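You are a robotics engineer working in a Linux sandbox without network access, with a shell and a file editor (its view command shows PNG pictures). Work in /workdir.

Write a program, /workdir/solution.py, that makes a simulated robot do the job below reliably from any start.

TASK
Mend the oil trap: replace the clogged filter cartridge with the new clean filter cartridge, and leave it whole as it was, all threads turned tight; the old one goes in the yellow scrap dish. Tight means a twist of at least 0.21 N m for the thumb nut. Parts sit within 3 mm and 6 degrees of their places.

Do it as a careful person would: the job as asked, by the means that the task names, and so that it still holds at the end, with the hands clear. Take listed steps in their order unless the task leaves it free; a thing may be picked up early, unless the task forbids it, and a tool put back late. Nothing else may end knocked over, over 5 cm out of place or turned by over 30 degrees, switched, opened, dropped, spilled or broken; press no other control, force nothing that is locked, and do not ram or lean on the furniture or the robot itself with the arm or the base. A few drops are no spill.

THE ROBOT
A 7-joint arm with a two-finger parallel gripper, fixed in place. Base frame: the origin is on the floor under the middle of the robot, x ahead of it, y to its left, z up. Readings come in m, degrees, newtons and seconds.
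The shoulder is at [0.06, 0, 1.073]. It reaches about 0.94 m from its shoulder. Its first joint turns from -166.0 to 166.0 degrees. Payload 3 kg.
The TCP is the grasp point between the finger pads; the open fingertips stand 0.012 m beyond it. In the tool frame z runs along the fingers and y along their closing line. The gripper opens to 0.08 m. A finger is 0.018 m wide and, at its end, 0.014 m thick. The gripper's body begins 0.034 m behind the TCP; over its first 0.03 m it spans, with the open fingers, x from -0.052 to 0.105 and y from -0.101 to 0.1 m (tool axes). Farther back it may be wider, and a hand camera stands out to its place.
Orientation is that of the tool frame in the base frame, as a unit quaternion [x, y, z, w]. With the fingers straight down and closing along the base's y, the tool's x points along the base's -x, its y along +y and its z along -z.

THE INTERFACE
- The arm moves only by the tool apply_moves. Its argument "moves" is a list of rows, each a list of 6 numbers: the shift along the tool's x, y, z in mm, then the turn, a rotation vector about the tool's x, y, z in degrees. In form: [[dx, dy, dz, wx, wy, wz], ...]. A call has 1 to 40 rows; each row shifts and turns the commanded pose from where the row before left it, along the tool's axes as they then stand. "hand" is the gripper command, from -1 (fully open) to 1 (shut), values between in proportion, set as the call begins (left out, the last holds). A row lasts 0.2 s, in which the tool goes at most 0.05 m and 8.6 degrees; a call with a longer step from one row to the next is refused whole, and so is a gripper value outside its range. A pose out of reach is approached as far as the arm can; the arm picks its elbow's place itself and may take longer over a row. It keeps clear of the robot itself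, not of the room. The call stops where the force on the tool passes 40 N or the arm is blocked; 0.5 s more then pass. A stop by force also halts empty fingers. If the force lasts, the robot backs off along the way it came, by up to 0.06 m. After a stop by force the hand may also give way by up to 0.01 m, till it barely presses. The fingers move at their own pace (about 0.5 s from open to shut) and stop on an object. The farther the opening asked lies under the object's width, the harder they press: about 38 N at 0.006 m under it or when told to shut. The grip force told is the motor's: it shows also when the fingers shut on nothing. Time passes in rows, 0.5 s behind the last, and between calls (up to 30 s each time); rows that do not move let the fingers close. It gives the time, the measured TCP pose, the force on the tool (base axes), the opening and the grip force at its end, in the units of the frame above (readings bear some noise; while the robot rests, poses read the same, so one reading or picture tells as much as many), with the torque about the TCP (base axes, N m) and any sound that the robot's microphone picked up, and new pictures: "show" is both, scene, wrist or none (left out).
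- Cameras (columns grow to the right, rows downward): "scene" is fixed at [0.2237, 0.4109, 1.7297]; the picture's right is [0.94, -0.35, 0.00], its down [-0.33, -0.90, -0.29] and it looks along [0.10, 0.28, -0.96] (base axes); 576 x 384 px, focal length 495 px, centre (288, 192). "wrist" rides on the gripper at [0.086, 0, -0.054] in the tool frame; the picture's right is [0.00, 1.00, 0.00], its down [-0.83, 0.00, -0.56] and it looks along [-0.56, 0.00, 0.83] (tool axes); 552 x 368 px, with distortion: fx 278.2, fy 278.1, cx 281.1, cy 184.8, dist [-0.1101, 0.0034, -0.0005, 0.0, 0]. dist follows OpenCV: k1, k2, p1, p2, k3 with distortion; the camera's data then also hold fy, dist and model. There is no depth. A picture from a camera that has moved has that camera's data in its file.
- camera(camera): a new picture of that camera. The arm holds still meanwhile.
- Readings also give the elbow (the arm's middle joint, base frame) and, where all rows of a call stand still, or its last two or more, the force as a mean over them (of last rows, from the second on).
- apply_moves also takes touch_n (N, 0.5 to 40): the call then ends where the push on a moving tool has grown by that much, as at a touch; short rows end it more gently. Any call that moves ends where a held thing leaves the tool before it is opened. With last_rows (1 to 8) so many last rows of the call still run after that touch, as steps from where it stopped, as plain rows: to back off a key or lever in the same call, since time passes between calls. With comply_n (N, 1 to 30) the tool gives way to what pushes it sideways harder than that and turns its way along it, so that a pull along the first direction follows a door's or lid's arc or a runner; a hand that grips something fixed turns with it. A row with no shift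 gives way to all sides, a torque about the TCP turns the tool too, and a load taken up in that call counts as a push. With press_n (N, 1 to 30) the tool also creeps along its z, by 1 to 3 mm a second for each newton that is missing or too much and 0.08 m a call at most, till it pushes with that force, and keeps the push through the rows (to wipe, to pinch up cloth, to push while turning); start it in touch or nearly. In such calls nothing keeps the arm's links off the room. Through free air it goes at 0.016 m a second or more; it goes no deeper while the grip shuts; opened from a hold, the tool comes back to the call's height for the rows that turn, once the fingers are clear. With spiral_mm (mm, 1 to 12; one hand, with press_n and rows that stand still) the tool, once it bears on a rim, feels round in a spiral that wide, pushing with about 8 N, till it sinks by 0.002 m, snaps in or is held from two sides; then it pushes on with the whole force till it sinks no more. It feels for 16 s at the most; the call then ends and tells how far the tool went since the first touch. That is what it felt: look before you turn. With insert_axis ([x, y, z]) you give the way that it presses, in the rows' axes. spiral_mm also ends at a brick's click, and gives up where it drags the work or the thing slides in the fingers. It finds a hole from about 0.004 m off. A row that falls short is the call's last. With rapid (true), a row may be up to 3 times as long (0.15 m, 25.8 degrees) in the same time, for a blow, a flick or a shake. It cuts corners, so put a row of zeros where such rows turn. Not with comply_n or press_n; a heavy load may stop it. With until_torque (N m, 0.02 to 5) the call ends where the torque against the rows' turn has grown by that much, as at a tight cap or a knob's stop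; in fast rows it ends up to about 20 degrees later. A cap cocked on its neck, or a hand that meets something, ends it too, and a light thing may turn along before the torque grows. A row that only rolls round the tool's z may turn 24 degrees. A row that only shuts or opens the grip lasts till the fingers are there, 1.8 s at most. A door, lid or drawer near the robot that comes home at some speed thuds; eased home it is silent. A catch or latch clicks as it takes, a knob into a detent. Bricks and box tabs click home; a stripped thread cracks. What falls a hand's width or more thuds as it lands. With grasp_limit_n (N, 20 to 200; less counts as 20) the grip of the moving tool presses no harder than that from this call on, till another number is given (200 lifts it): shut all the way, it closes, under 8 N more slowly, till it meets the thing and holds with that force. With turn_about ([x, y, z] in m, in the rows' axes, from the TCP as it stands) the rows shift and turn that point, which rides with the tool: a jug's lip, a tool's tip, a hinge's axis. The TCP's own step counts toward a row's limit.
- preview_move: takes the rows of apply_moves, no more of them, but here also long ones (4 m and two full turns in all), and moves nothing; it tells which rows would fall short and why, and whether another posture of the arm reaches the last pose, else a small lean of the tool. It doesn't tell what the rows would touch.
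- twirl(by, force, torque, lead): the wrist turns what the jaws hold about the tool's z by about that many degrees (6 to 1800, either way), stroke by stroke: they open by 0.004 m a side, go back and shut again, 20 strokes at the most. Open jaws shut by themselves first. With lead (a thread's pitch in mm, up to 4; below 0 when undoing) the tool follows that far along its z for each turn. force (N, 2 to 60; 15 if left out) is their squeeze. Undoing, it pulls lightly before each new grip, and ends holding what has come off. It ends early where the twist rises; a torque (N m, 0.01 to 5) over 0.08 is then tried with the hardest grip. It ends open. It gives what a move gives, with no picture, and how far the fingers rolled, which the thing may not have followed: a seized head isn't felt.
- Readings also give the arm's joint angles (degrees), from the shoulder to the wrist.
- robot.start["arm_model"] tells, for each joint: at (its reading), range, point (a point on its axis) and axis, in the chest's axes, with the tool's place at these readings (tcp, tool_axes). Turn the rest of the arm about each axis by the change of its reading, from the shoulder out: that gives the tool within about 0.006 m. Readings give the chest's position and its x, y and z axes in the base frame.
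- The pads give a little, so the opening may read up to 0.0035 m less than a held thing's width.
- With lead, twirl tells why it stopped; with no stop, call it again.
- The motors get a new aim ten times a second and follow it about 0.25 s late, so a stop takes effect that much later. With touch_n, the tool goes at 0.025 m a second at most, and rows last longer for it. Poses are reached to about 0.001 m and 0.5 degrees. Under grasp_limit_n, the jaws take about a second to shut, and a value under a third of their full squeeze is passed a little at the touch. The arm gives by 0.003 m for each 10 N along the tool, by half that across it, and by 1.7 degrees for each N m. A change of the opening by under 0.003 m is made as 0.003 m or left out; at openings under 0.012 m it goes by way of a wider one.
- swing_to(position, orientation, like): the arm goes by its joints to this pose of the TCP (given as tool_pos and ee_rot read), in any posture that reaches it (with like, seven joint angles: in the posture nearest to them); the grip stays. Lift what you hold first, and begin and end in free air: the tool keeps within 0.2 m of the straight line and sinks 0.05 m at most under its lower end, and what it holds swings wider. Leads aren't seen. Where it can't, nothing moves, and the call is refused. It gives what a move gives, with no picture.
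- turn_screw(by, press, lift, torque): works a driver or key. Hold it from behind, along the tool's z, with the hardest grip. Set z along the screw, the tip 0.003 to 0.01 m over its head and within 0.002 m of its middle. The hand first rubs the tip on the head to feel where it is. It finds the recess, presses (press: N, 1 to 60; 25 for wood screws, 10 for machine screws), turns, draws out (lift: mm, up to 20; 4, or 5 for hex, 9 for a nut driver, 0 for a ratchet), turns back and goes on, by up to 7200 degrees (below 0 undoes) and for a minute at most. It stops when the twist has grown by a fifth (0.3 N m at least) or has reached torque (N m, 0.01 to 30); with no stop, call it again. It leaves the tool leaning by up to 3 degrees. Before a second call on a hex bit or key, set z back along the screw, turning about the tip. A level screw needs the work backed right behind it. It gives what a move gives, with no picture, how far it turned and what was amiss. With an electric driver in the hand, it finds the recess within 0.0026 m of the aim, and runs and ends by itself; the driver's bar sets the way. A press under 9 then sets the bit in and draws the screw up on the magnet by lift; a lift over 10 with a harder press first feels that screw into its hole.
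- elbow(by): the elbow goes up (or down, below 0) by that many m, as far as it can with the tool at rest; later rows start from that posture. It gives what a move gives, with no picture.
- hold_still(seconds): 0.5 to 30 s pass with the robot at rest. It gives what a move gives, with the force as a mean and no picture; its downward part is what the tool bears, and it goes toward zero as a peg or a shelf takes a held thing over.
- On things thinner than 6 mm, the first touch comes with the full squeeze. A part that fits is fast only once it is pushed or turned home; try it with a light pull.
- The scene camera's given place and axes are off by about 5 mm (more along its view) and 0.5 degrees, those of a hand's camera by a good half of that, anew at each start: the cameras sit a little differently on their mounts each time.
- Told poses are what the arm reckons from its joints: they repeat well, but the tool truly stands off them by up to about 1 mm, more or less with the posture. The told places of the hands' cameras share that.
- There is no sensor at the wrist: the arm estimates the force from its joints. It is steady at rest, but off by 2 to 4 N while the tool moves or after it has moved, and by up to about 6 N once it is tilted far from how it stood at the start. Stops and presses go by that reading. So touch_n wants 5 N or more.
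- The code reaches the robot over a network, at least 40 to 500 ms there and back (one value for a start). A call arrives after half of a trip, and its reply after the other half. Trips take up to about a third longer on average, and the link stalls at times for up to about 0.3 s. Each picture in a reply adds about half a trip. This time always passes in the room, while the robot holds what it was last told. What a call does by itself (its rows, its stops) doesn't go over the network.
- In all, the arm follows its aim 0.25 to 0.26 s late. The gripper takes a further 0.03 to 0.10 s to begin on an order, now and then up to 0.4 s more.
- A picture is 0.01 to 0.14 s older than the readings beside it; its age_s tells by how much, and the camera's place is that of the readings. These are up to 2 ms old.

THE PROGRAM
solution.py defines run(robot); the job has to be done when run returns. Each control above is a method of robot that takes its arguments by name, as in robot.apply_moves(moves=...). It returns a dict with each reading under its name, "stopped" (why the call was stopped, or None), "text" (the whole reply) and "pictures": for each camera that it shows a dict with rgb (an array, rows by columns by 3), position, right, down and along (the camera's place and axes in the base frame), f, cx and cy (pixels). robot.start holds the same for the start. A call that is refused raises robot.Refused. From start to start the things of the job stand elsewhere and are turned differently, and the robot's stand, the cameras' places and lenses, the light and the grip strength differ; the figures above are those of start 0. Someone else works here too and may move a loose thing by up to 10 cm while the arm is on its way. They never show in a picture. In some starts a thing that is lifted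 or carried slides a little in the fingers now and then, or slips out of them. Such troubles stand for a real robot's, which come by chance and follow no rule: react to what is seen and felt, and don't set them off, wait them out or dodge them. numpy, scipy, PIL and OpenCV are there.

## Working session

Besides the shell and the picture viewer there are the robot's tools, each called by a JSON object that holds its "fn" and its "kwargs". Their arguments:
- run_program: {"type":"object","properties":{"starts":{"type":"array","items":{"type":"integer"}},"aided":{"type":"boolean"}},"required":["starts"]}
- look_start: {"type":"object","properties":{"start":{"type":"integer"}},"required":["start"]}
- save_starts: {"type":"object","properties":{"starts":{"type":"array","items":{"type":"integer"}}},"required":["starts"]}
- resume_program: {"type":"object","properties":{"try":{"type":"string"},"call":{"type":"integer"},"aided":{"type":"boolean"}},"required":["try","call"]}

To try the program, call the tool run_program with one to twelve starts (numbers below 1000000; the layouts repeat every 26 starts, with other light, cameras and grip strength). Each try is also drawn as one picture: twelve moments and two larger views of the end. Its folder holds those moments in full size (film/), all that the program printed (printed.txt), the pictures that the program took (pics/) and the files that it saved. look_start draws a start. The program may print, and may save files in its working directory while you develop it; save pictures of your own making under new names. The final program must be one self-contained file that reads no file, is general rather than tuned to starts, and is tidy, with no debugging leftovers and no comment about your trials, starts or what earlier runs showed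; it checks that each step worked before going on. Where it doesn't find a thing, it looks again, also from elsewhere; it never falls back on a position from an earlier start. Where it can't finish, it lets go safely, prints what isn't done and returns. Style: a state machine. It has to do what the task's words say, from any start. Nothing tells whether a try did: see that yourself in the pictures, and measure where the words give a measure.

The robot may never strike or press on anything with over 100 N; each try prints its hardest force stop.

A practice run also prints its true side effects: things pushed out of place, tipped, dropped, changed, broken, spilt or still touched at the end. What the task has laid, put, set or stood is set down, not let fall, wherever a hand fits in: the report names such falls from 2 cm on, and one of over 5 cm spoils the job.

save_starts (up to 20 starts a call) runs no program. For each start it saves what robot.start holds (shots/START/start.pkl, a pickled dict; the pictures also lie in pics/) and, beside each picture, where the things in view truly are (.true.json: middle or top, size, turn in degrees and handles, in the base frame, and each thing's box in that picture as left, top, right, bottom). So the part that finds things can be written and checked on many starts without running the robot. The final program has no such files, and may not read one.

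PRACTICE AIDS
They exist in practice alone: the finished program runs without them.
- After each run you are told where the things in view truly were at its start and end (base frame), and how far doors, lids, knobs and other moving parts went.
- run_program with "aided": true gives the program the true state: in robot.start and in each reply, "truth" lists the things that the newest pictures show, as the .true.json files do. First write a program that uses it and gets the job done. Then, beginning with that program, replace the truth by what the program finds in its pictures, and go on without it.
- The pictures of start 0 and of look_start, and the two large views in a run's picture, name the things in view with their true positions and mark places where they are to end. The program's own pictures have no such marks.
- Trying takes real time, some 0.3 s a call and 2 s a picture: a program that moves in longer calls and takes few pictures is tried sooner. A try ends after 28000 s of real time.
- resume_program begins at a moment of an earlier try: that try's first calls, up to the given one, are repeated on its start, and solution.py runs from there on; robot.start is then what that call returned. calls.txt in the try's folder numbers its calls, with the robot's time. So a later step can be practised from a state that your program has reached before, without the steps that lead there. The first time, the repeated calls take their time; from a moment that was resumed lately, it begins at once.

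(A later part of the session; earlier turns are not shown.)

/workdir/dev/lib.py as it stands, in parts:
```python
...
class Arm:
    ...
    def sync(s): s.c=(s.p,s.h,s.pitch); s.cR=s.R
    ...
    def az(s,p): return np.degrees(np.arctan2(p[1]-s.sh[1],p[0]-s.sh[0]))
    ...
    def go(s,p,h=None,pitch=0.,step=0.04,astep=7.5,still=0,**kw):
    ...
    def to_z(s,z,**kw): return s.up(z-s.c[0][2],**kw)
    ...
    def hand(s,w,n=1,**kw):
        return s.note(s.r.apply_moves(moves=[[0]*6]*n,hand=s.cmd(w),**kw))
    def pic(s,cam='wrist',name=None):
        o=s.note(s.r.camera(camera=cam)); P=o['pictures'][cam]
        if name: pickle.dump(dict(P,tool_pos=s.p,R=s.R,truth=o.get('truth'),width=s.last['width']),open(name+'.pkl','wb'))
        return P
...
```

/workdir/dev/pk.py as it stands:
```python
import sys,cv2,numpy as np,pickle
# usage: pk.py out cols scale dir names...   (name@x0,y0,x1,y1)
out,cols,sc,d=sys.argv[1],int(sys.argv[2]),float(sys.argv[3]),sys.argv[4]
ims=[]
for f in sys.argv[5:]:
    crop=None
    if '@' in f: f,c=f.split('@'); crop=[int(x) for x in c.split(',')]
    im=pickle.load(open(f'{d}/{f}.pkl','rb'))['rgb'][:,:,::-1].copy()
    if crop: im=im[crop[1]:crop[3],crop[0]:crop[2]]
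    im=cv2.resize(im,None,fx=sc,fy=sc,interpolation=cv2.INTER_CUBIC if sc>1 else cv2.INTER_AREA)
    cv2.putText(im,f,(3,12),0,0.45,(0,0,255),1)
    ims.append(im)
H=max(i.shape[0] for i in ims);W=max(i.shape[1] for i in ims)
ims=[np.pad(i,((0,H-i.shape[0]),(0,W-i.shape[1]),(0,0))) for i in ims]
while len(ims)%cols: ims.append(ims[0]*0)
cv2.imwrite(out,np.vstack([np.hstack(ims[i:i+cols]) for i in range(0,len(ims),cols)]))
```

```bash
cd /workdir && python - <<'E'
import json,glob,pickle,numpy as np,cv2
from scipy.spatial.transform import Rotation as Rot
np.set_printoptions(precision=4,suppress=True,linewidth=170)
S=sorted(int(d.split('/')[1]) for d in glob.glob('shots/*'))
ims=[]
for s in S:
    o=pickle.load(open(f'shots/{s}/start.pkl','rb')); P=o['pictures']['wrist']
    R=np.array(o['arm_model']['tool_axes']).T; R2=Rot.from_quat(o['ee_rot']).as_matrix(); C=np.column_stack([P['right'],P['down'],P['along']])
    print(s,R.T@(np.array(P['position'])-o['tool_pos']),(R.T@C)[:,2],(R.T@C)[:,0],'%.4f'%abs(R-R2).max(), o['tool_pos'],o['joint angles'][0],o['joint angles'][2],o['joint angles'][6],o['width'])
    im=P['rgb'][220:,60:500,::-1].copy(); cv2.putText(im,str(s),(3,20),0,0.6,(0,0,255),2); ims.append(im)
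ims=ims[:36]
cv2.imwrite('/tmp/a.png',np.vstack([np.hstack(ims[i:i+4]) for i in range(0,36,4)]))
E
```

```text
0 [ 0.0857 -0.0005 -0.0538] [-0.5626 -0.0013  0.8268] [-0.0014  1.      0.0008] 0.0005 [0.0958, 0.3737, 1.0607] 75.6 8.4 80.4 0.0799
1 [ 0.0857 -0.0004 -0.0539] [-0.5623 -0.0009  0.8269] [-0.0003  1.      0.0009] 0.0006 [0.1867, 0.4332, 1.0971] 72.8 0.8 73.5 0.08
2 [ 0.0856 -0.0005 -0.0537] [-0.5603 -0.0007  0.8284] [0.0002 1.     0.001 ] 0.0008 [-0.1596, 0.4584, 1.1076] 95.9 18.7 113.2 0.0799
3 [ 0.0859 -0.0005 -0.0539] [-0.5639  0.0001  0.8259] [0.0004 1.     0.0002] 0.0006 [0.2279, 0.3758, 1.0828] 65.0 0.8 65.6 0.0799
4 [ 0.0857 -0.0005 -0.0538] [-0.5629 -0.0001  0.8265] [0.002  1.     0.0014] 0.0006 [0.3015, 0.4708, 1.0303] 61.6 1.2 62.7 0.08
5 [ 0.0857 -0.0003 -0.054 ] [-0.5626  0.0011  0.8267] [ 0.0011  1.     -0.0006] 0.0003 [0.3339, 0.4487, 1.0698] 58.4 0.2 58.6 0.08
6 [ 0.0859 -0.0003 -0.0538] [-0.5634 -0.0003  0.8262] [-0.0015  1.     -0.0004] 0.0008 [0.3692, 0.1068, 1.1077] 26.1 -6.0 22.9 0.08
7 [ 0.0857 -0.0005 -0.0535] [-0.5638 -0.0008  0.8258] [0.0013 1.     0.0018] 0.0007 [0.4106, 0.2804, 1.0738] 37.4 1.2 38.4 0.0801
8 [ 0.0865 -0.0003 -0.0534] [-0.5625  0.0015  0.827 ] [ 0.0011  1.     -0.0011] 0.0003 [0.4223, 0.3367, 1.0992] 42.6 0.3 42.9 0.08
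9 [ 0.0858 -0.0004 -0.0535] [-0.5611 -0.0007  0.8278] [0.0002 1.     0.001 ] 0.0012 [0.3861, 0.2941, 1.064] 41.7 0.4 41.9 0.0801
10 [ 0.0857 -0.0002 -0.0537] [-0.562  -0.0006  0.8271] [-0.      1.      0.0008] 0.0002 [-0.2093, 0.5122, 1.0663] 124.3 -6.8 117.2 0.08
11 [ 0.0857 -0.0003 -0.054 ] [-0.5618  0.0026  0.8273] [ 0.0011  1.     -0.0024] 0.0010 [0.0875, 0.3745, 1.0493] 73.9 11.4 80.3 0.08
12 [ 0.0821 -0.0003 -0.0489] [-0.5637  0.0003  0.826 ] [-0.0011  1.     -0.001 ] 0.0012 [0.4441, -0.0362, 1.0973] -4.1 -1.1 -4.8 0.0799
13 [ 0.0856  0.     -0.0539] [-0.5613 -0.0007  0.8277] [-0.0006  1.      0.0003] 0.0006 [0.0455, 0.5494, 1.1085] 90.0 1.5 91.4 0.08
14 [ 0.086  -0.0002 -0.0538] [-0.563   0.0002  0.8264] [0.0004 1.     0.    ] 0.0011 [0.3481, 0.4324, 1.0208] 56.3 0.0 56.3 0.0799
15 [ 0.0857 -0.0004 -0.054 ] [-0.5621 -0.0012  0.827 ] [-0.0009  1.      0.001 ] 0.0011 [0.0967, 0.4316, 1.0671] 72.1 12.2 81.1 0.0799
16 [ 0.0858 -0.0005 -0.0538] [-0.561  -0.001   0.8278] [-0.0015  1.      0.0003] 0.0007 [-0.1399, 0.4828, 1.0835] 64.6 46.4 108.1 0.0799
17 [ 0.0859 -0.0005 -0.0539] [-0.562   0.0018  0.8271] [ 0.0002  1.     -0.0019] 0.0007 [-0.1232, 0.532, 1.0612] 118.2 -9.3 108.4 0.08
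18 [ 0.086  -0.0001 -0.0538] [-0.5637 -0.0023  0.826 ] [-0.002   1.      0.0014] 0.0010 [-0.1924, 0.3625, 1.1062] 55.1 57.9 95.3 0.0801
19 [ 0.0858 -0.0004 -0.0538] [-0.5629 -0.0003  0.8266] [-0.0004  1.      0.    ] 0.0008 [0.1614, 0.3614, 1.0326] 74.1 0.3 74.2 0.08
20 [ 0.0857 -0.0006 -0.0536] [-0.5621  0.0002  0.8271] [ 0.0001  1.     -0.0002] 0.0010 [0.3896, 0.376, 1.0943] 48.8 0.0 48.7 0.08
21 [ 0.0856 -0.0003 -0.054 ] [-0.5622  0.0012  0.827 ] [ 0.0006  1.     -0.0011] 0.0013 [0.4435, 0.292, 1.0946] 36.4 0.8 37.2 0.08
22 [ 0.0855 -0.0004 -0.0537] [-0.563   0.0003  0.8265] [0.001  1.     0.0003] 0.0012 [0.4194, 0.2524, 1.0678] 34.3 0.7 34.8 0.08
23 [ 0.0856 -0.0002 -0.0537] [-0.5631 -0.0007  0.8263] [-0.0022  1.     -0.0007] 0.0005 [0.4811, 0.2209, 1.0944] 27.0 0.7 27.6 0.0799
24 [ 0.0858 -0.0005 -0.0537] [-0.5629 -0.0003  0.8266] [0.0004 1.     0.0006] 0.0006 [-0.114, 0.4482, 1.0815] 80.1 29.5 105.2 0.0799
25 [ 0.0858 -0.0004 -0.054 ] [-0.5623  0.001   0.8269] [ 0.0005  1.     -0.0008] 0.0006 [0.3882, 0.2324, 1.0245] 35.2 0.1 35.2 0.08
26 [ 0.0857 -0.0005 -0.0541] [-0.5621  0.0004  0.8271] [0.001  1.     0.0003] 0.0007 [0.4358, 0.213, 1.0346] 28.0 1.5 29.0 0.0799
30 [ 0.0857 -0.0004 -0.0537] [-0.5625 -0.0002  0.8268] [0.0001 1.     0.0004] 0.0010 [0.1563, 0.3674, 1.0079] 73.8 1.5 74.6 0.08
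37 [ 0.0859 -0.0007 -0.0538] [-0.5624  0.0005  0.8269] [-0.0001  1.     -0.0007] 0.0005 [0.066, 0.386, 1.0214] 70.5 18.5 81.2 0.0799
43 [ 0.0859 -0.0003 -0.0539] [-0.5625 -0.0007  0.8268] [-0.0011  1.      0.0001] 0.0006 [0.0239, 0.3813, 1.0575] 65.7 28.0 81.8 0.08
46 [ 0.0854 -0.0001 -0.0538] [-0.5622  0.0004  0.827 ] [ 0.0003  1.     -0.0003] 0.0006 [0.0723, 0.4708, 1.0976] 63.6 23.2 83.1 0.08
52 [ 0.0856 -0.0005 -0.0538] [-0.5623  0.0006  0.827 ] [ 0.0005  1.     -0.0003] 0.0011 [0.4036, 0.2271, 1.0739] 33.1 0.3 33.3 0.08
78 [ 0.0858 -0.0004 -0.0539] [-0.5612  0.      0.8277] [0.0004 1.     0.0002] 0.0010 [0.3993, 0.3747, 1.0726] 46.7 1.1 47.7 0.08
104 [ 0.0858 -0.0005 -0.0538] [-0.5628 -0.0014  0.8265] [-0.0005  1.      0.0013] 0.0005 [0.0512, 0.3802, 1.0589] 69.8 20.3 81.6 0.08
1004 [ 0.0859 -0.0003 -0.0539] [-0.5623  0.0013  0.827 ] [ 0.0008  1.     -0.0011] 0.0009 [0.3912, 0.2863, 1.0601] 38.5 2.3 40.2 0.0802
5017 [ 0.0856 -0.0004 -0.0536] [-0.5612 -0.0011  0.8276] [-0.0005  1.      0.0011] 0.0007 [0.4368, 0.2126, 1.0229] 28.1 1.2 29.2 0.0801
90001 [ 0.086  -0.0005 -0.0541] [-0.5614  0.0002  0.8276] [0.0009 1.     0.0003] 0.0004 [0.0613, 0.3821, 1.0287] 72.3 17.3 82.1 0.0801
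777777 [ 0.0858 -0.0005 -0.054 ] [-0.5626 -0.001   0.8267] [-0.0017  1.      0.0001] 0.0011 [0.4327, 0.2192, 1.0739] 28.3 2.0 29.7 0.0801
```

View /tmp/a.png

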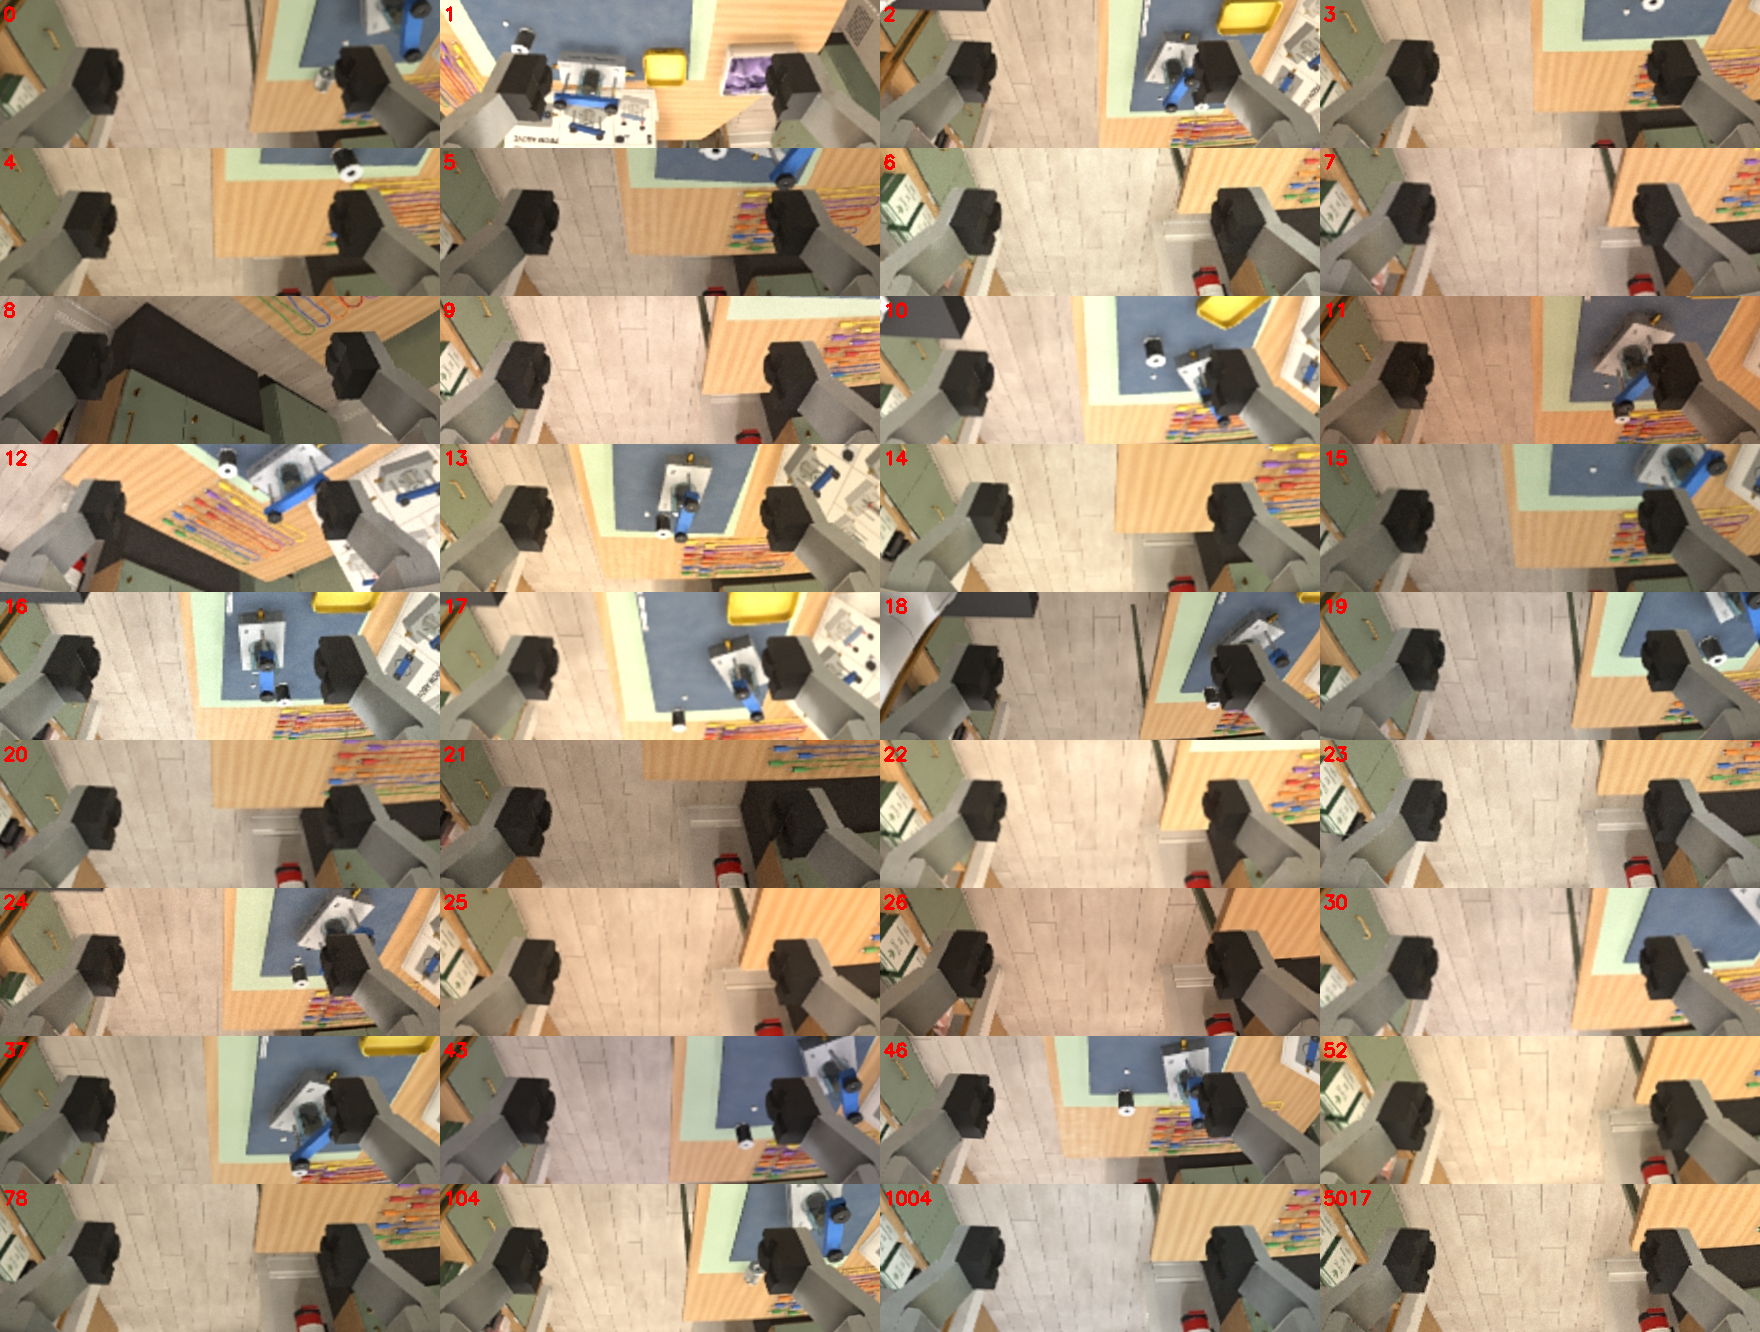

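```bash
cd /workdir
cat > solution.py <<'E'
import sys,time,json,glob; sys.path.insert(0,'/workdir/dev')
from lib import *
def run(robot):
    a=Arm(robot); a.hand(0.08,n=2); a.sync()
    a.pic('scene','scene')
    T={t['name']:t for t in robot.start['truth']}
    def near(p,z,r=0.785):
        d=np.array(p[:2])-a.sh[:2]; n=np.linalg.norm(d)
        return np.r_[a.sh[:2]+d*min(1,r/n),z]
    c=T['oil trap base']['centre']; az=a.az(c)
    p=near(c,1.0); p0=near(c,1.0,0.6)
    a.go(p0,az); a.pic(name='survey0')
    for k,rel in enumerate((-60,60,180)):
        a.go(near(c,0.9 if k else 0.95),az+rel); a.to_z(0.9); a.pic(name=f'cal{k}')
    a.hand(0.03); a.pic(name='cal3'); a.hand(0.08)
    c=T['clean filter cartridge']['centre']; az=a.az(c)
    a.go(near(c,0.9),az+180); a.pic(name='new0')
    a.go(near(c,0.9),az+60); a.pic(name='new1')
    a.go(near(c,0.9),az); a.pic(name='new2')
    c=T['yellow scrap dish']['top']; az=a.az(c)
    a.go(near(c,0.9),az); a.pic(name='dish')
    a.pic('scene','scene2')
    a.to_z(1.0)
E
```

```text
(no output)
```

{"fn": "run_program", "kwargs": {"starts": [0,1,4,8,11,17,21,22,26,43], "aided": true}}

```text
start 0: the program ran to its end; ended at 33 s after 26 calls; force stops 0; side effects: none; picture: runs/018_start0/film.png
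truly, at the start (base frame, m): oil trap base middle [0.326, 0.672, 0.787], turned 18.0 degrees; clean filter cartridge middle [0.593, 0.614, 0.739], turned 86.0 degrees; trap bowl middle [0.326, 0.672, 0.788], turned 18.0 degrees; clamp bar middle [0.326, 0.672, 0.827], turned 18.0 degrees; thumb nut middle [0.273, 0.654, 0.84], turned 18.0 degrees; thumb nut middle [0.379, 0.689, 0.84], turned 18.0 degrees; clogged filter cartridge middle [0.326, 0.672, 0.78], turned 18.0 degrees; yellow scrap dish top [0.12, 0.785, 0.732], turned 0.0 degrees
truly, at the end (base frame, m): oil trap base middle [0.326, 0.672, 0.787], turned 18.0 degrees; clean filter cartridge middle [0.593, 0.614, 0.739], turned 86.0 degrees; trap bowl middle [0.326, 0.672, 0.788], turned 18.0 degrees; clamp bar middle [0.326, 0.672, 0.827], turned 18.0 degrees; thumb nut middle [0.273, 0.654, 0.84], turned 18.0 degrees; thumb nut middle [0.379, 0.689, 0.84], turned 18.0 degrees; clogged filter cartridge middle [0.326, 0.672, 0.78], turned 18.0 degrees; yellow scrap dish top [0.12, 0.785, 0.732], turned 0.0 degrees; scrap dish middle [0.12, 0.785, 0.74], turned 0.0 degrees; parts board middle [0.31, 0.705, 0.727], turned 0.0 degrees; purple face towel middle [-0.126, 0.8, 0.743], its own corners [[-0.204, 0.728, 0.728], [-0.047, 0.722, 0.739], [-0.055, 0.864, 0.753], [-0.182, 0.816, 0.763]], 29% lying open; white towel dish middle [-0.125, 0.8, 0.74], turned 0.0 degrees; oil trap leaflet middle [0.357, 1.018, 0.853], turned -13.0 degrees

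start 1: the program ran to its end; ended at 40 s after 26 calls; force stops 0; side effects: none; picture: runs/018_start1/film.png
truly, at the start (base frame, m): oil trap base middle [0.685, 0.271, 0.787], turned -97.0 degrees; clean filter cartridge middle [0.577, 0.132, 0.753], turned 123.0 degrees; trap bowl middle [0.685, 0.271, 0.788], turned -97.0 degrees; clamp bar middle [0.685, 0.271, 0.827], turned -97.0 degrees; thumb nut middle [0.692, 0.326, 0.84], turned -97.0 degrees; thumb nut middle [0.678, 0.215, 0.84], turned -97.0 degrees; clogged filter cartridge middle [0.685, 0.271, 0.78], turned -97.0 degrees; yellow scrap dish top [0.683, 0.445, 0.732], turned -88.0 degrees
truly, at the end (base frame, m): oil trap base middle [0.685, 0.271, 0.787], turned -97.0 degrees; clean filter cartridge middle [0.577, 0.132, 0.753], turned 123.0 degrees; trap bowl middle [0.685, 0.271, 0.788], turned -97.0 degrees; clamp bar middle [0.685, 0.271, 0.827], turned -97.0 degrees; thumb nut middle [0.692, 0.326, 0.84], turned -97.0 degrees; thumb nut middle [0.678, 0.215, 0.84], turned -97.0 degrees; clogged filter cartridge middle [0.685, 0.271, 0.78], turned -97.0 degrees; yellow scrap dish top [0.683, 0.445, 0.732], turned -88.0 degrees; scrap dish middle [0.683, 0.445, 0.74], turned -88.0 degrees; parts board middle [0.608, 0.253, 0.727], turned -88.0 degrees; purple face towel middle [0.7, 0.676, 0.743], its own corners [[0.628, 0.754, 0.728], [0.622, 0.597, 0.739], [0.764, 0.605, 0.753], [0.716, 0.732, 0.763]], 29% lying open; white towel dish middle [0.7, 0.675, 0.74], turned -90.0 degrees; oil trap leaflet middle [0.913, 0.213, 0.853], turned -86.0 degrees

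start 4: the program ran to its end; ended at 31 s after 26 calls; force stops 0; side effects: none; picture: runs/018_start4/film.png
truly, at the start (base frame, m): oil trap base middle [0.354, 0.747, 0.787], turned 49.0 degrees; clean filter cartridge middle [0.544, 0.683, 0.753], turned -111.0 degrees; trap bowl middle [0.354, 0.747, 0.788], turned 49.0 degrees; clamp bar middle [0.354, 0.747, 0.827], turned 49.0 degrees; thumb nut middle [0.317, 0.705, 0.84], turned 49.0 degrees; thumb nut middle [0.391, 0.789, 0.84], turned 49.0 degrees; clogged filter cartridge middle [0.354, 0.747, 0.78], turned 49.0 degrees; yellow scrap dish top [0.141, 0.796, 0.732], turned -3.0 degrees; parts board middle [0.327, 0.707, 0.727], turned -3.0 degrees
truly, at the end (base frame, m): oil trap base middle [0.354, 0.747, 0.787], turned 49.0 degrees; clean filter cartridge middle [0.544, 0.683, 0.753], turned -111.0 degrees; trap bowl middle [0.354, 0.747, 0.788], turned 49.0 degrees; clamp bar middle [0.354, 0.747, 0.827], turned 49.0 degrees; thumb nut middle [0.317, 0.705, 0.84], turned 49.0 degrees; thumb nut middle [0.391, 0.789, 0.84], turned 49.0 degrees; clogged filter cartridge middle [0.354, 0.747, 0.78], turned 49.0 degrees; yellow scrap dish top [0.141, 0.796, 0.732], turned -3.0 degrees; scrap dish middle [0.141, 0.796, 0.74], turned -3.0 degrees; oil trap leaflet middle [0.316, 1.002, 0.853], turned -4.0 degrees; parts board middle [0.327, 0.707, 0.727], turned -3.0 degrees; purple face towel middle [-0.126, 0.8, 0.743], its own corners [[-0.204, 0.728, 0.728], [-0.047, 0.722, 0.739], [-0.055, 0.864, 0.753], [-0.182, 0.816, 0.763]], 29% lying open; white towel dish middle [-0.125, 0.8, 0.74], turned 0.0 degrees

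start 8: the program ran to its end; ended at 34 s after 28 calls; force stops 0; side effects: none; picture: runs/018_start8/film.png
truly, at the start (base frame, m): oil trap base middle [0.288, 0.678, 0.787], turned -50.0 degrees; clean filter cartridge middle [0.176, 0.634, 0.753], turned -81.0 degrees; trap bowl middle [0.288, 0.678, 0.788], turned -50.0 degrees; clamp bar middle [0.288, 0.678, 0.827], turned -50.0 degrees; thumb nut middle [0.252, 0.721, 0.84], turned -50.0 degrees; thumb nut middle [0.323, 0.635, 0.84], turned -50.0 degrees; clogged filter cartridge middle [0.288, 0.678, 0.78], turned -50.0 degrees; yellow scrap dish top [0.094, 0.747, 0.732], turned 129.0 degrees; red toner plug middle [0.503, 0.405, 0.726], turned 135.0 degrees; purple toner plug middle [0.473, 0.435, 0.726], turned 135.0 degrees; orange toner plug middle [0.533, 0.375, 0.726], turned 135.0 degrees; yellow toner plug middle [0.443, 0.465, 0.726], turned 135.0 degrees; blue toner plug middle [0.563, 0.345, 0.726], turned 135.0 degrees; purple toner plug middle [0.53, 0.462, 0.726], turned 135.0 degrees; red toner plug middle [0.56, 0.432, 0.726], turned 135.0 degrees; green toner plug middle [0.593, 0.315, 0.726], turned 135.0 degrees
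truly, at the end (base frame, m): oil trap base middle [0.288, 0.678, 0.787], turned -50.0 degrees; clean filter cartridge middle [0.176, 0.634, 0.753], turned -81.0 degrees; trap bowl middle [0.288, 0.678, 0.788], turned -50.0 degrees; clamp bar middle [0.288, 0.678, 0.827], turned -50.0 degrees; thumb nut middle [0.252, 0.721, 0.84], turned -50.0 degrees; thumb nut middle [0.323, 0.635, 0.84], turned -50.0 degrees; clogged filter cartridge middle [0.288, 0.678, 0.78], turned -50.0 degrees; yellow scrap dish top [0.094, 0.747, 0.732], turned 129.0 degrees; scrap dish middle [0.094, 0.747, 0.74], turned 129.0 degrees; parts board middle [0.195, 0.667, 0.727], turned -47.0 degrees; oil trap leaflet middle [0.402, 0.86, 0.853], turned -46.0 degrees; purple face towel middle [-0.054, 1.044, 0.743], its own corners [[-0.16, 1.048, 0.728], [-0.053, 0.932, 0.739], [0.042, 1.038, 0.753], [-0.082, 1.095, 0.763]], 29% lying open; white towel dish middle [-0.053, 1.043, 0.74], turned -45.0 degrees

start 11: the program ran to its end; ended at 37 s after 26 calls; force stops 0; side effects: none; picture: runs/018_start11/film.png
truly, at the start (base frame, m): oil trap base middle [0.457, 0.556, 0.787], turned -21.0 degrees; clean filter cartridge middle [0.708, 0.581, 0.753], turned -162.0 degrees; trap bowl middle [0.457, 0.556, 0.788], turned -21.0 degrees; clamp bar middle [0.457, 0.556, 0.827], turned -21.0 degrees; thumb nut middle [0.405, 0.576, 0.84], turned -21.0 degrees; thumb nut middle [0.509, 0.536, 0.84], turned -21.0 degrees; clogged filter cartridge middle [0.457, 0.556, 0.78], turned -21.0 degrees; yellow scrap dish top [0.27, 0.685, 0.732], turned 0.0 degrees
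truly, at the end (base frame, m): oil trap base middle [0.457, 0.556, 0.787], turned -21.0 degrees; clean filter cartridge middle [0.708, 0.581, 0.753], turned -162.0 degrees; trap bowl middle [0.457, 0.556, 0.788], turned -21.0 degrees; clamp bar middle [0.457, 0.556, 0.827], turned -21.0 degrees; thumb nut middle [0.405, 0.576, 0.84], turned -21.0 degrees; thumb nut middle [0.509, 0.536, 0.84], turned -21.0 degrees; clogged filter cartridge middle [0.457, 0.556, 0.78], turned -21.0 degrees; yellow scrap dish top [0.27, 0.685, 0.732], turned 0.0 degrees; scrap dish middle [0.27, 0.685, 0.74], turned 0.0 degrees; oil trap leaflet middle [0.349, 0.934, 0.853], turned 10.0 degrees; parts board middle [0.46, 0.605, 0.727], turned 0.0 degrees; purple face towel middle [0.024, 0.7, 0.743], its own corners [[-0.054, 0.628, 0.728], [0.103, 0.622, 0.739], [0.095, 0.764, 0.753], [-0.032, 0.716, 0.763]], 29% lying open; white towel dish middle [0.025, 0.7, 0.74], turned 0.0 degrees

start 17: the program ran to its end; ended at 36 s after 26 calls; force stops 0; side effects: none; picture: runs/018_start17/film.png
truly, at the start (base frame, m): oil trap base middle [0.339, 0.714, 0.787], turned 27.0 degrees; clean filter cartridge middle [0.589, 0.585, 0.753], turned 166.0 degrees; trap bowl middle [0.339, 0.714, 0.788], turned 27.0 degrees; clamp bar middle [0.339, 0.714, 0.827], turned 27.0 degrees; thumb nut middle [0.289, 0.688, 0.84], turned 27.0 degrees; thumb nut middle [0.389, 0.739, 0.84], turned 27.0 degrees; clogged filter cartridge middle [0.339, 0.714, 0.78], turned 27.0 degrees; yellow scrap dish top [0.145, 0.722, 0.732], turned 4.0 degrees; purple face towel middle [-0.076, 0.75, 0.743], its own corners [[-0.154, 0.678, 0.728], [0.003, 0.672, 0.739], [-0.005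, 0.814, 0.753], [-0.132, 0.766, 0.763]], 29% lying open; white towel dish middle [-0.075, 0.75, 0.74], turned 0.0 degrees
truly, at the end (base frame, m): oil trap base middle [0.339, 0.714, 0.787], turned 27.0 degrees; clean filter cartridge middle [0.589, 0.585, 0.753], turned 166.0 degrees; trap bowl middle [0.339, 0.714, 0.788], turned 27.0 degrees; clamp bar middle [0.339, 0.714, 0.827], turned 27.0 degrees; thumb nut middle [0.289, 0.688, 0.84], turned 27.0 degrees; thumb nut middle [0.389, 0.739, 0.84], turned 27.0 degrees; clogged filter cartridge middle [0.339, 0.714, 0.78], turned 27.0 degrees; yellow scrap dish top [0.145, 0.722, 0.732], turned 4.0 degrees; scrap dish middle [0.145, 0.722, 0.74], turned 4.0 degrees; purple face towel middle [-0.076, 0.75, 0.743], its own corners [[-0.154, 0.678, 0.728], [0.003, 0.672, 0.739], [-0.005, 0.814, 0.753], [-0.132, 0.766, 0.763]], 29% lying open; parts board middle [0.34, 0.656, 0.727], turned 4.0 degrees; white towel dish middle [-0.075, 0.75, 0.74], turned 0.0 degrees; oil trap leaflet middle [0.349, 0.977, 0.853], turned 3.0 degrees

start 21: the program ran to its end; ended at 36 s after 26 calls; force stops 0; side effects: none; picture: runs/018_start21/film.png
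truly, at the start (base frame, m): oil trap base middle [0.403, 0.566, 0.787], turned 14.0 degrees; clean filter cartridge middle [0.279, 0.454, 0.753], turned 54.0 degrees; trap bowl middle [0.403, 0.566, 0.788], turned 14.0 degrees; clamp bar middle [0.403, 0.566, 0.827], turned 14.0 degrees; thumb nut middle [0.349, 0.552, 0.84], turned 14.0 degrees; thumb nut middle [0.457, 0.579, 0.84], turned 14.0 degrees; clogged filter cartridge middle [0.403, 0.566, 0.78], turned 14.0 degrees; yellow scrap dish top [0.145, 0.456, 0.732], turned -16.0 degrees
truly, at the end (base frame, m): oil trap base middle [0.403, 0.566, 0.787], turned 14.0 degrees; clean filter cartridge middle [0.279, 0.454, 0.753], turned 54.0 degrees; trap bowl middle [0.403, 0.566, 0.788], turned 14.0 degrees; clamp bar middle [0.403, 0.566, 0.827], turned 14.0 degrees; thumb nut middle [0.349, 0.552, 0.84], turned 14.0 degrees; thumb nut middle [0.457, 0.579, 0.84], turned 14.0 degrees; clogged filter cartridge middle [0.403, 0.566, 0.78], turned 14.0 degrees; yellow scrap dish top [0.145, 0.456, 0.732], turned -16.0 degrees; scrap dish middle [0.145, 0.456, 0.74], turned -16.0 degrees; parts board middle [0.276, 0.502, 0.727], turned 4.0 degrees; oil trap leaflet middle [0.15, 0.803, 0.853], turned 4.0 degrees; purple face towel middle [-0.176, 0.6, 0.743], its own corners [[-0.254, 0.528, 0.728], [-0.097, 0.522, 0.739], [-0.105, 0.664, 0.753], [-0.232, 0.616, 0.763]], 29% lying open; white towel dish middle [-0.175, 0.6, 0.74], turned 0.0 degrees

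start 22: the program ran to its end; ended at 33 s after 26 calls; force stops 0; side effects: none; picture: runs/018_start22/film.png
truly, at the start (base frame, m): oil trap base middle [0.42, 0.642, 0.787], turned -5.0 degrees; clean filter cartridge middle [0.612, 0.68, 0.753], turned -132.0 degrees; trap bowl middle [0.42, 0.642, 0.788], turned -5.0 degrees; clamp bar middle [0.419, 0.642, 0.827], turned -5.0 degrees; thumb nut middle [0.364, 0.647, 0.84], turned -5.0 degrees; thumb nut middle [0.475, 0.636, 0.84], turned -5.0 degrees; clogged filter cartridge middle [0.42, 0.642, 0.78], turned -5.0 degrees; yellow scrap dish top [0.332, 0.759, 0.732], turned -90.0 degrees
truly, at the end (base frame, m): oil trap base middle [0.42, 0.642, 0.787], turned -5.0 degrees; clean filter cartridge middle [0.612, 0.68, 0.753], turned -132.0 degrees; trap bowl middle [0.42, 0.642, 0.788], turned -5.0 degrees; clamp bar middle [0.419, 0.642, 0.827], turned -5.0 degrees; thumb nut middle [0.364, 0.647, 0.84], turned -5.0 degrees; thumb nut middle [0.475, 0.636, 0.84], turned -5.0 degrees; clogged filter cartridge middle [0.42, 0.642, 0.78], turned -5.0 degrees; yellow scrap dish top [0.332, 0.759, 0.732], turned -90.0 degrees; scrap dish middle [0.332, 0.759, 0.74], turned -90.0 degrees; oil trap leaflet middle [0.327, 0.973, 0.853], turned 3.0 degrees; parts board middle [0.434, 0.67, 0.727], turned 0.0 degrees; purple face towel middle [-0.026, 0.75, 0.743], its own corners [[-0.104, 0.678, 0.728], [0.053, 0.672, 0.739], [0.045, 0.814, 0.753], [-0.082, 0.766, 0.763]], 29% lying open; white towel dish middle [-0.025, 0.75, 0.74], turned 0.0 degrees

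start 26: the program ran to its end; ended at 32 s after 27 calls; force stops 0; side effects: none; picture: runs/018_start26/film.png
truly, at the start (base frame, m): oil trap base middle [0.325, 0.672, 0.787], turned 18.0 degrees; clean filter cartridge middle [0.593, 0.615, 0.739], turned 86.0 degrees; trap bowl middle [0.325, 0.672, 0.788], turned 18.0 degrees; clamp bar middle [0.325, 0.672, 0.827], turned 18.0 degrees; thumb nut middle [0.272, 0.654, 0.84], turned 18.0 degrees; thumb nut middle [0.379, 0.69, 0.84], turned 18.0 degrees; clogged filter cartridge middle [0.325, 0.672, 0.78], turned 18.0 degrees; yellow scrap dish top [0.12, 0.785, 0.732], turned 0.0 degrees
truly, at the end (base frame, m): oil trap base middle [0.325, 0.672, 0.787], turned 18.0 degrees; clean filter cartridge middle [0.593, 0.615, 0.739], turned 86.0 degrees; trap bowl middle [0.325, 0.672, 0.788], turned 18.0 degrees; clamp bar middle [0.325, 0.672, 0.827], turned 18.0 degrees; thumb nut middle [0.272, 0.654, 0.84], turned 18.0 degrees; thumb nut middle [0.379, 0.69, 0.84], turned 18.0 degrees; clogged filter cartridge middle [0.325, 0.672, 0.78], turned 18.0 degrees; yellow scrap dish top [0.12, 0.785, 0.732], turned 0.0 degrees; scrap dish middle [0.12, 0.785, 0.74], turned 0.0 degrees; parts board middle [0.31, 0.705, 0.727], turned 0.0 degrees; purple face towel middle [-0.126, 0.8, 0.743], its own corners [[-0.204, 0.728, 0.728], [-0.047, 0.722, 0.739], [-0.055, 0.864, 0.753], [-0.182, 0.816, 0.763]], 29% lying open; white towel dish middle [-0.125, 0.8, 0.74], turned 0.0 degrees; oil trap leaflet middle [0.357, 1.018, 0.853], turned -13.0 degrees

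start 43: the program ran to its end; ended at 38 s after 26 calls; force stops 0; side effects: none; picture: runs/018_start43/film.png
truly, at the start (base frame, m): oil trap base middle [0.339, 0.714, 0.787], turned 27.0 degrees; clean filter cartridge middle [0.589, 0.585, 0.753], turned 166.0 degrees; trap bowl middle [0.339, 0.714, 0.788], turned 27.0 degrees; clamp bar middle [0.339, 0.714, 0.827], turned 27.0 degrees; thumb nut middle [0.289, 0.688, 0.84], turned 27.0 degrees; thumb nut middle [0.389, 0.739, 0.84], turned 27.0 degrees; clogged filter cartridge middle [0.339, 0.714, 0.78], turned 27.0 degrees; yellow scrap dish top [0.145, 0.722, 0.732], turned 4.0 degrees
truly, at the end (base frame, m): oil trap base middle [0.339, 0.714, 0.787], turned 27.0 degrees; clean filter cartridge middle [0.589, 0.585, 0.753], turned 166.0 degrees; trap bowl middle [0.339, 0.714, 0.788], turned 27.0 degrees; clamp bar middle [0.339, 0.714, 0.827], turned 27.0 degrees; thumb nut middle [0.289, 0.688, 0.84], turned 27.0 degrees; thumb nut middle [0.389, 0.739, 0.84], turned 27.0 degrees; clogged filter cartridge middle [0.339, 0.714, 0.78], turned 27.0 degrees; yellow scrap dish top [0.145, 0.722, 0.732], turned 4.0 degrees; scrap dish middle [0.145, 0.722, 0.74], turned 4.0 degrees; purple face towel middle [-0.076, 0.75, 0.743], its own corners [[-0.154, 0.678, 0.728], [0.003, 0.672, 0.739], [-0.005, 0.814, 0.753], [-0.132, 0.766, 0.763]], 29% lying open; parts board middle [0.34, 0.656, 0.727], turned 4.0 degrees; white towel dish middle [-0.075, 0.75, 0.74], turned 0.0 degrees; oil trap leaflet middle [0.349, 0.977, 0.853], turned 3.0 degrees
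```

```bash
cd /workdir; ls -lt --time-style=full-iso runs | head -14
```

```text
total 96
drwxr-xr-x 4 agent agent 4096 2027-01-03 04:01:45.807863194 +0000 018_start22
drwxr-xr-x 4 agent agent 4096 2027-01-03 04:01:44.595863143 +0000 018_start4
drwxr-xr-x 4 agent agent 4096 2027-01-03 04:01:27.659862428 +0000 018_start1
drwxr-xr-x 4 agent agent 4096 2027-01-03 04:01:25.615862342 +0000 018_start43
drwxr-xr-x 4 agent agent 4096 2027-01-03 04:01:24.187862282 +0000 018_start8
drwxr-xr-x 4 agent agent 4096 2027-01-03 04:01:21.963862188 +0000 018_start0
drwxr-xr-x 4 agent agent 4096 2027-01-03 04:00:59.539861242 +0000 018_start11
drwxr-xr-x 4 agent agent 4096 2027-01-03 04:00:58.687861206 +0000 018_start21
drwxr-xr-x 4 agent agent 4096 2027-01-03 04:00:57.107861140 +0000 018_start17
drwxr-xr-x 4 agent agent 4096 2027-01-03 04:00:55.683861080 +0000 018_start26
drwxr-xr-x 4 agent agent 4096 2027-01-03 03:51:04.351836138 +0000 017_start3
drwxr-xr-x 4 agent agent 4096 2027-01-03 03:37:25.967801620 +0000 016_start3
drwxr-xr-x 4 agent agent 4096 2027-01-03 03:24:47.931769648 +0000 015_start3
```

```bash
cd /workdir; python dev/pk.py /tmp/a.png 4 0.85 runs 018_start1/cal0 018_start1/cal2 018_start17/cal1 018_start17/survey0 018_start22/cal2 018_start21/cal0 018_start11/cal1 018_start11/new0 018_start4/cal0 018_start4/cal2 018_start8/cal3 018_start43/dish 018_start0/new0 018_start0/new1 018_start0/new2 018_start26/new1
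```

```text
(no output)
```

View /tmp/a.png

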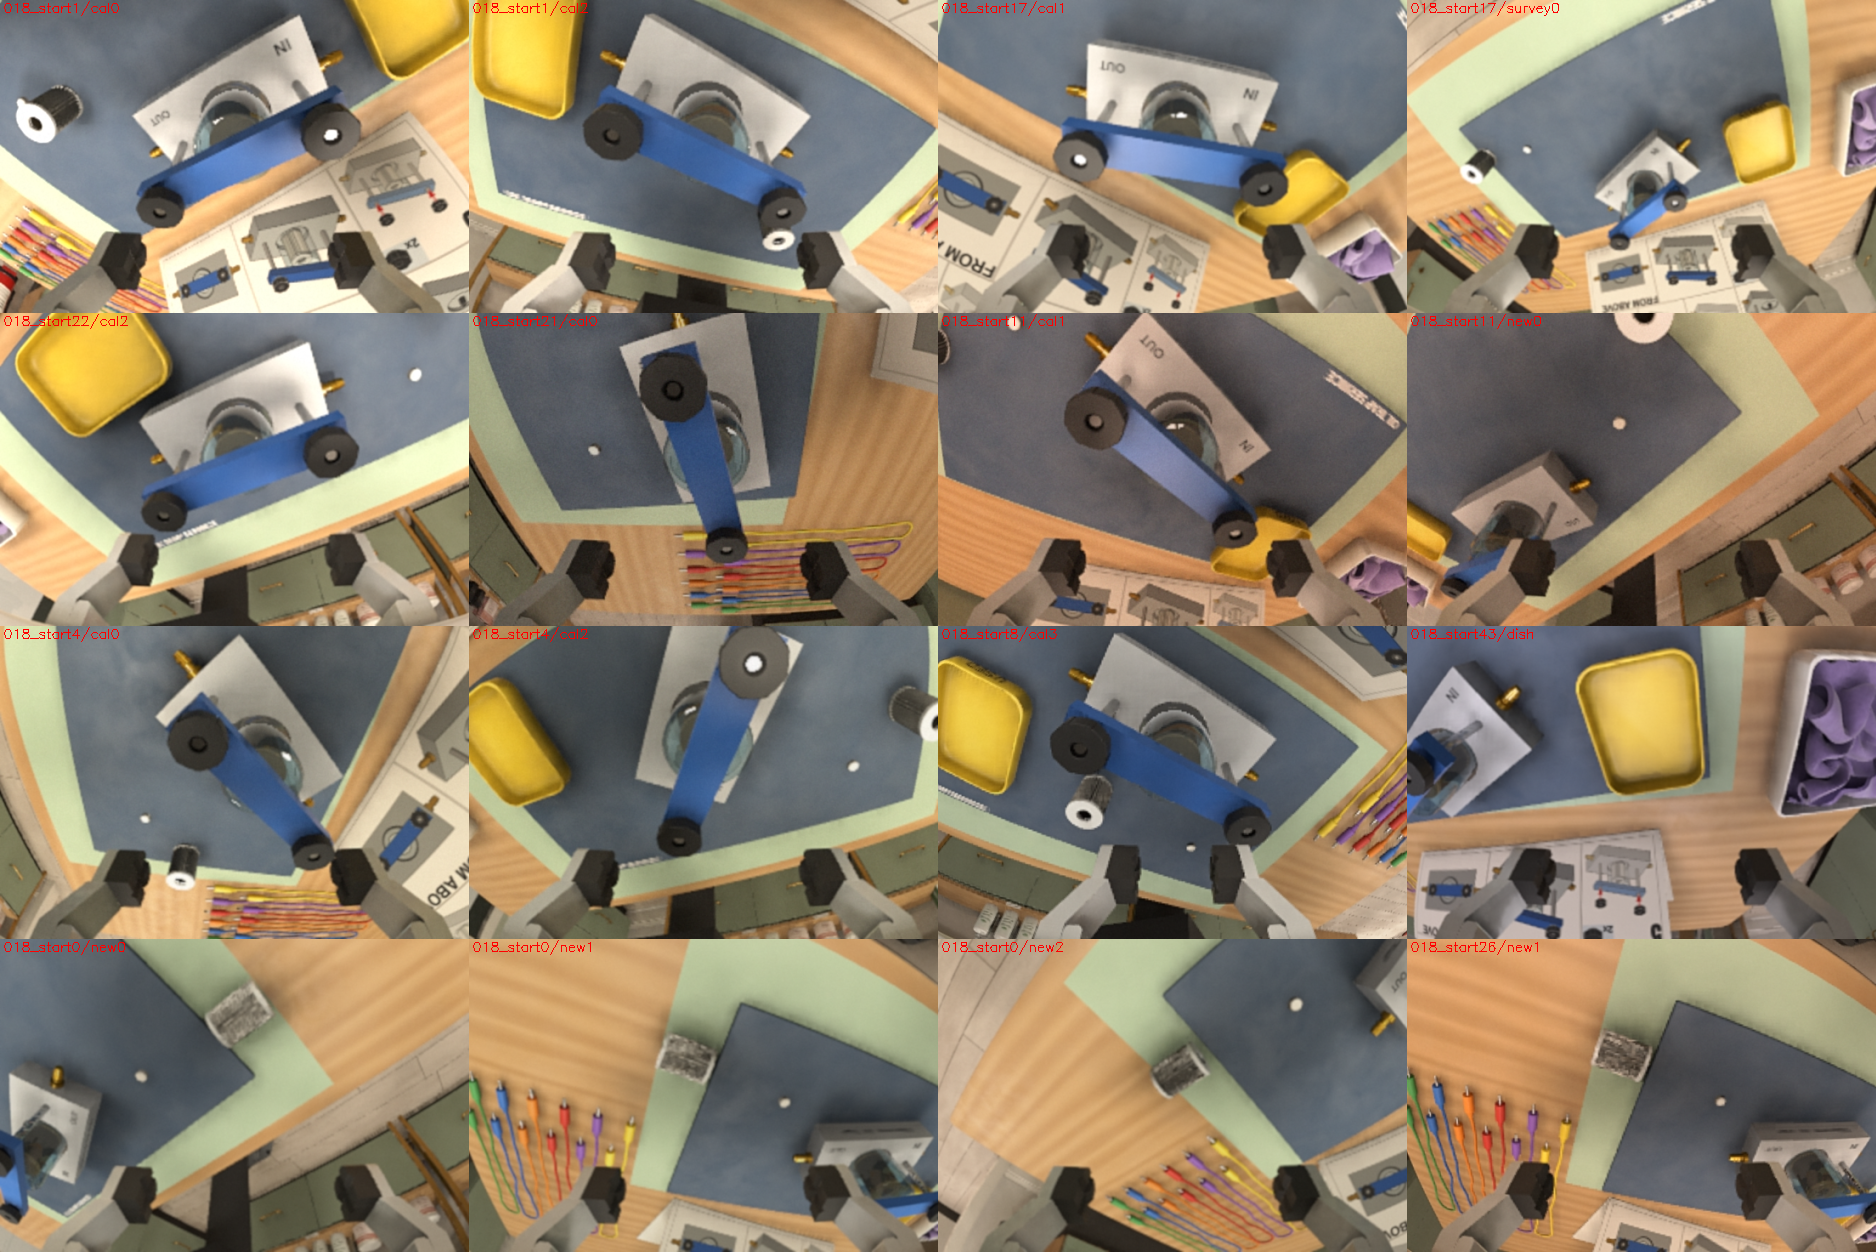

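```bash
cd /workdir && python dev/pk.py /tmp/a.png 3 5 runs 018_start0/new0@220,30,340,150 018_start0/new1@200,80,320,200 018_start0/new2@230,100,350,220 018_start26/new1@200,80,320,200 010_start3/whole_0@10,100,130,220 018_start8/cal3@120,140,240,260; python - <<'E'
import pickle
for s in (0,26):
    print([t for t in pickle.load(open(f'/workdir/runs/018_start{s}/new1.pkl','rb'))['truth'] if 'clean' in t['name']])
E
```

```text
[{'name': 'clean filter cartridge', 'centre': [0.593, 0.614, 0.739], 'size': [0.038, 0.038, 0.05], 'yaw': 86.0, 'tilt': 90, 'foot_top_z': [0.712, 0.766]}]
[{'name': 'clean filter cartridge', 'centre': [0.593, 0.615, 0.739], 'size': [0.038, 0.038, 0.05], 'yaw': 86.0, 'tilt': 90, 'foot_top_z': [0.712, 0.766]}]
```

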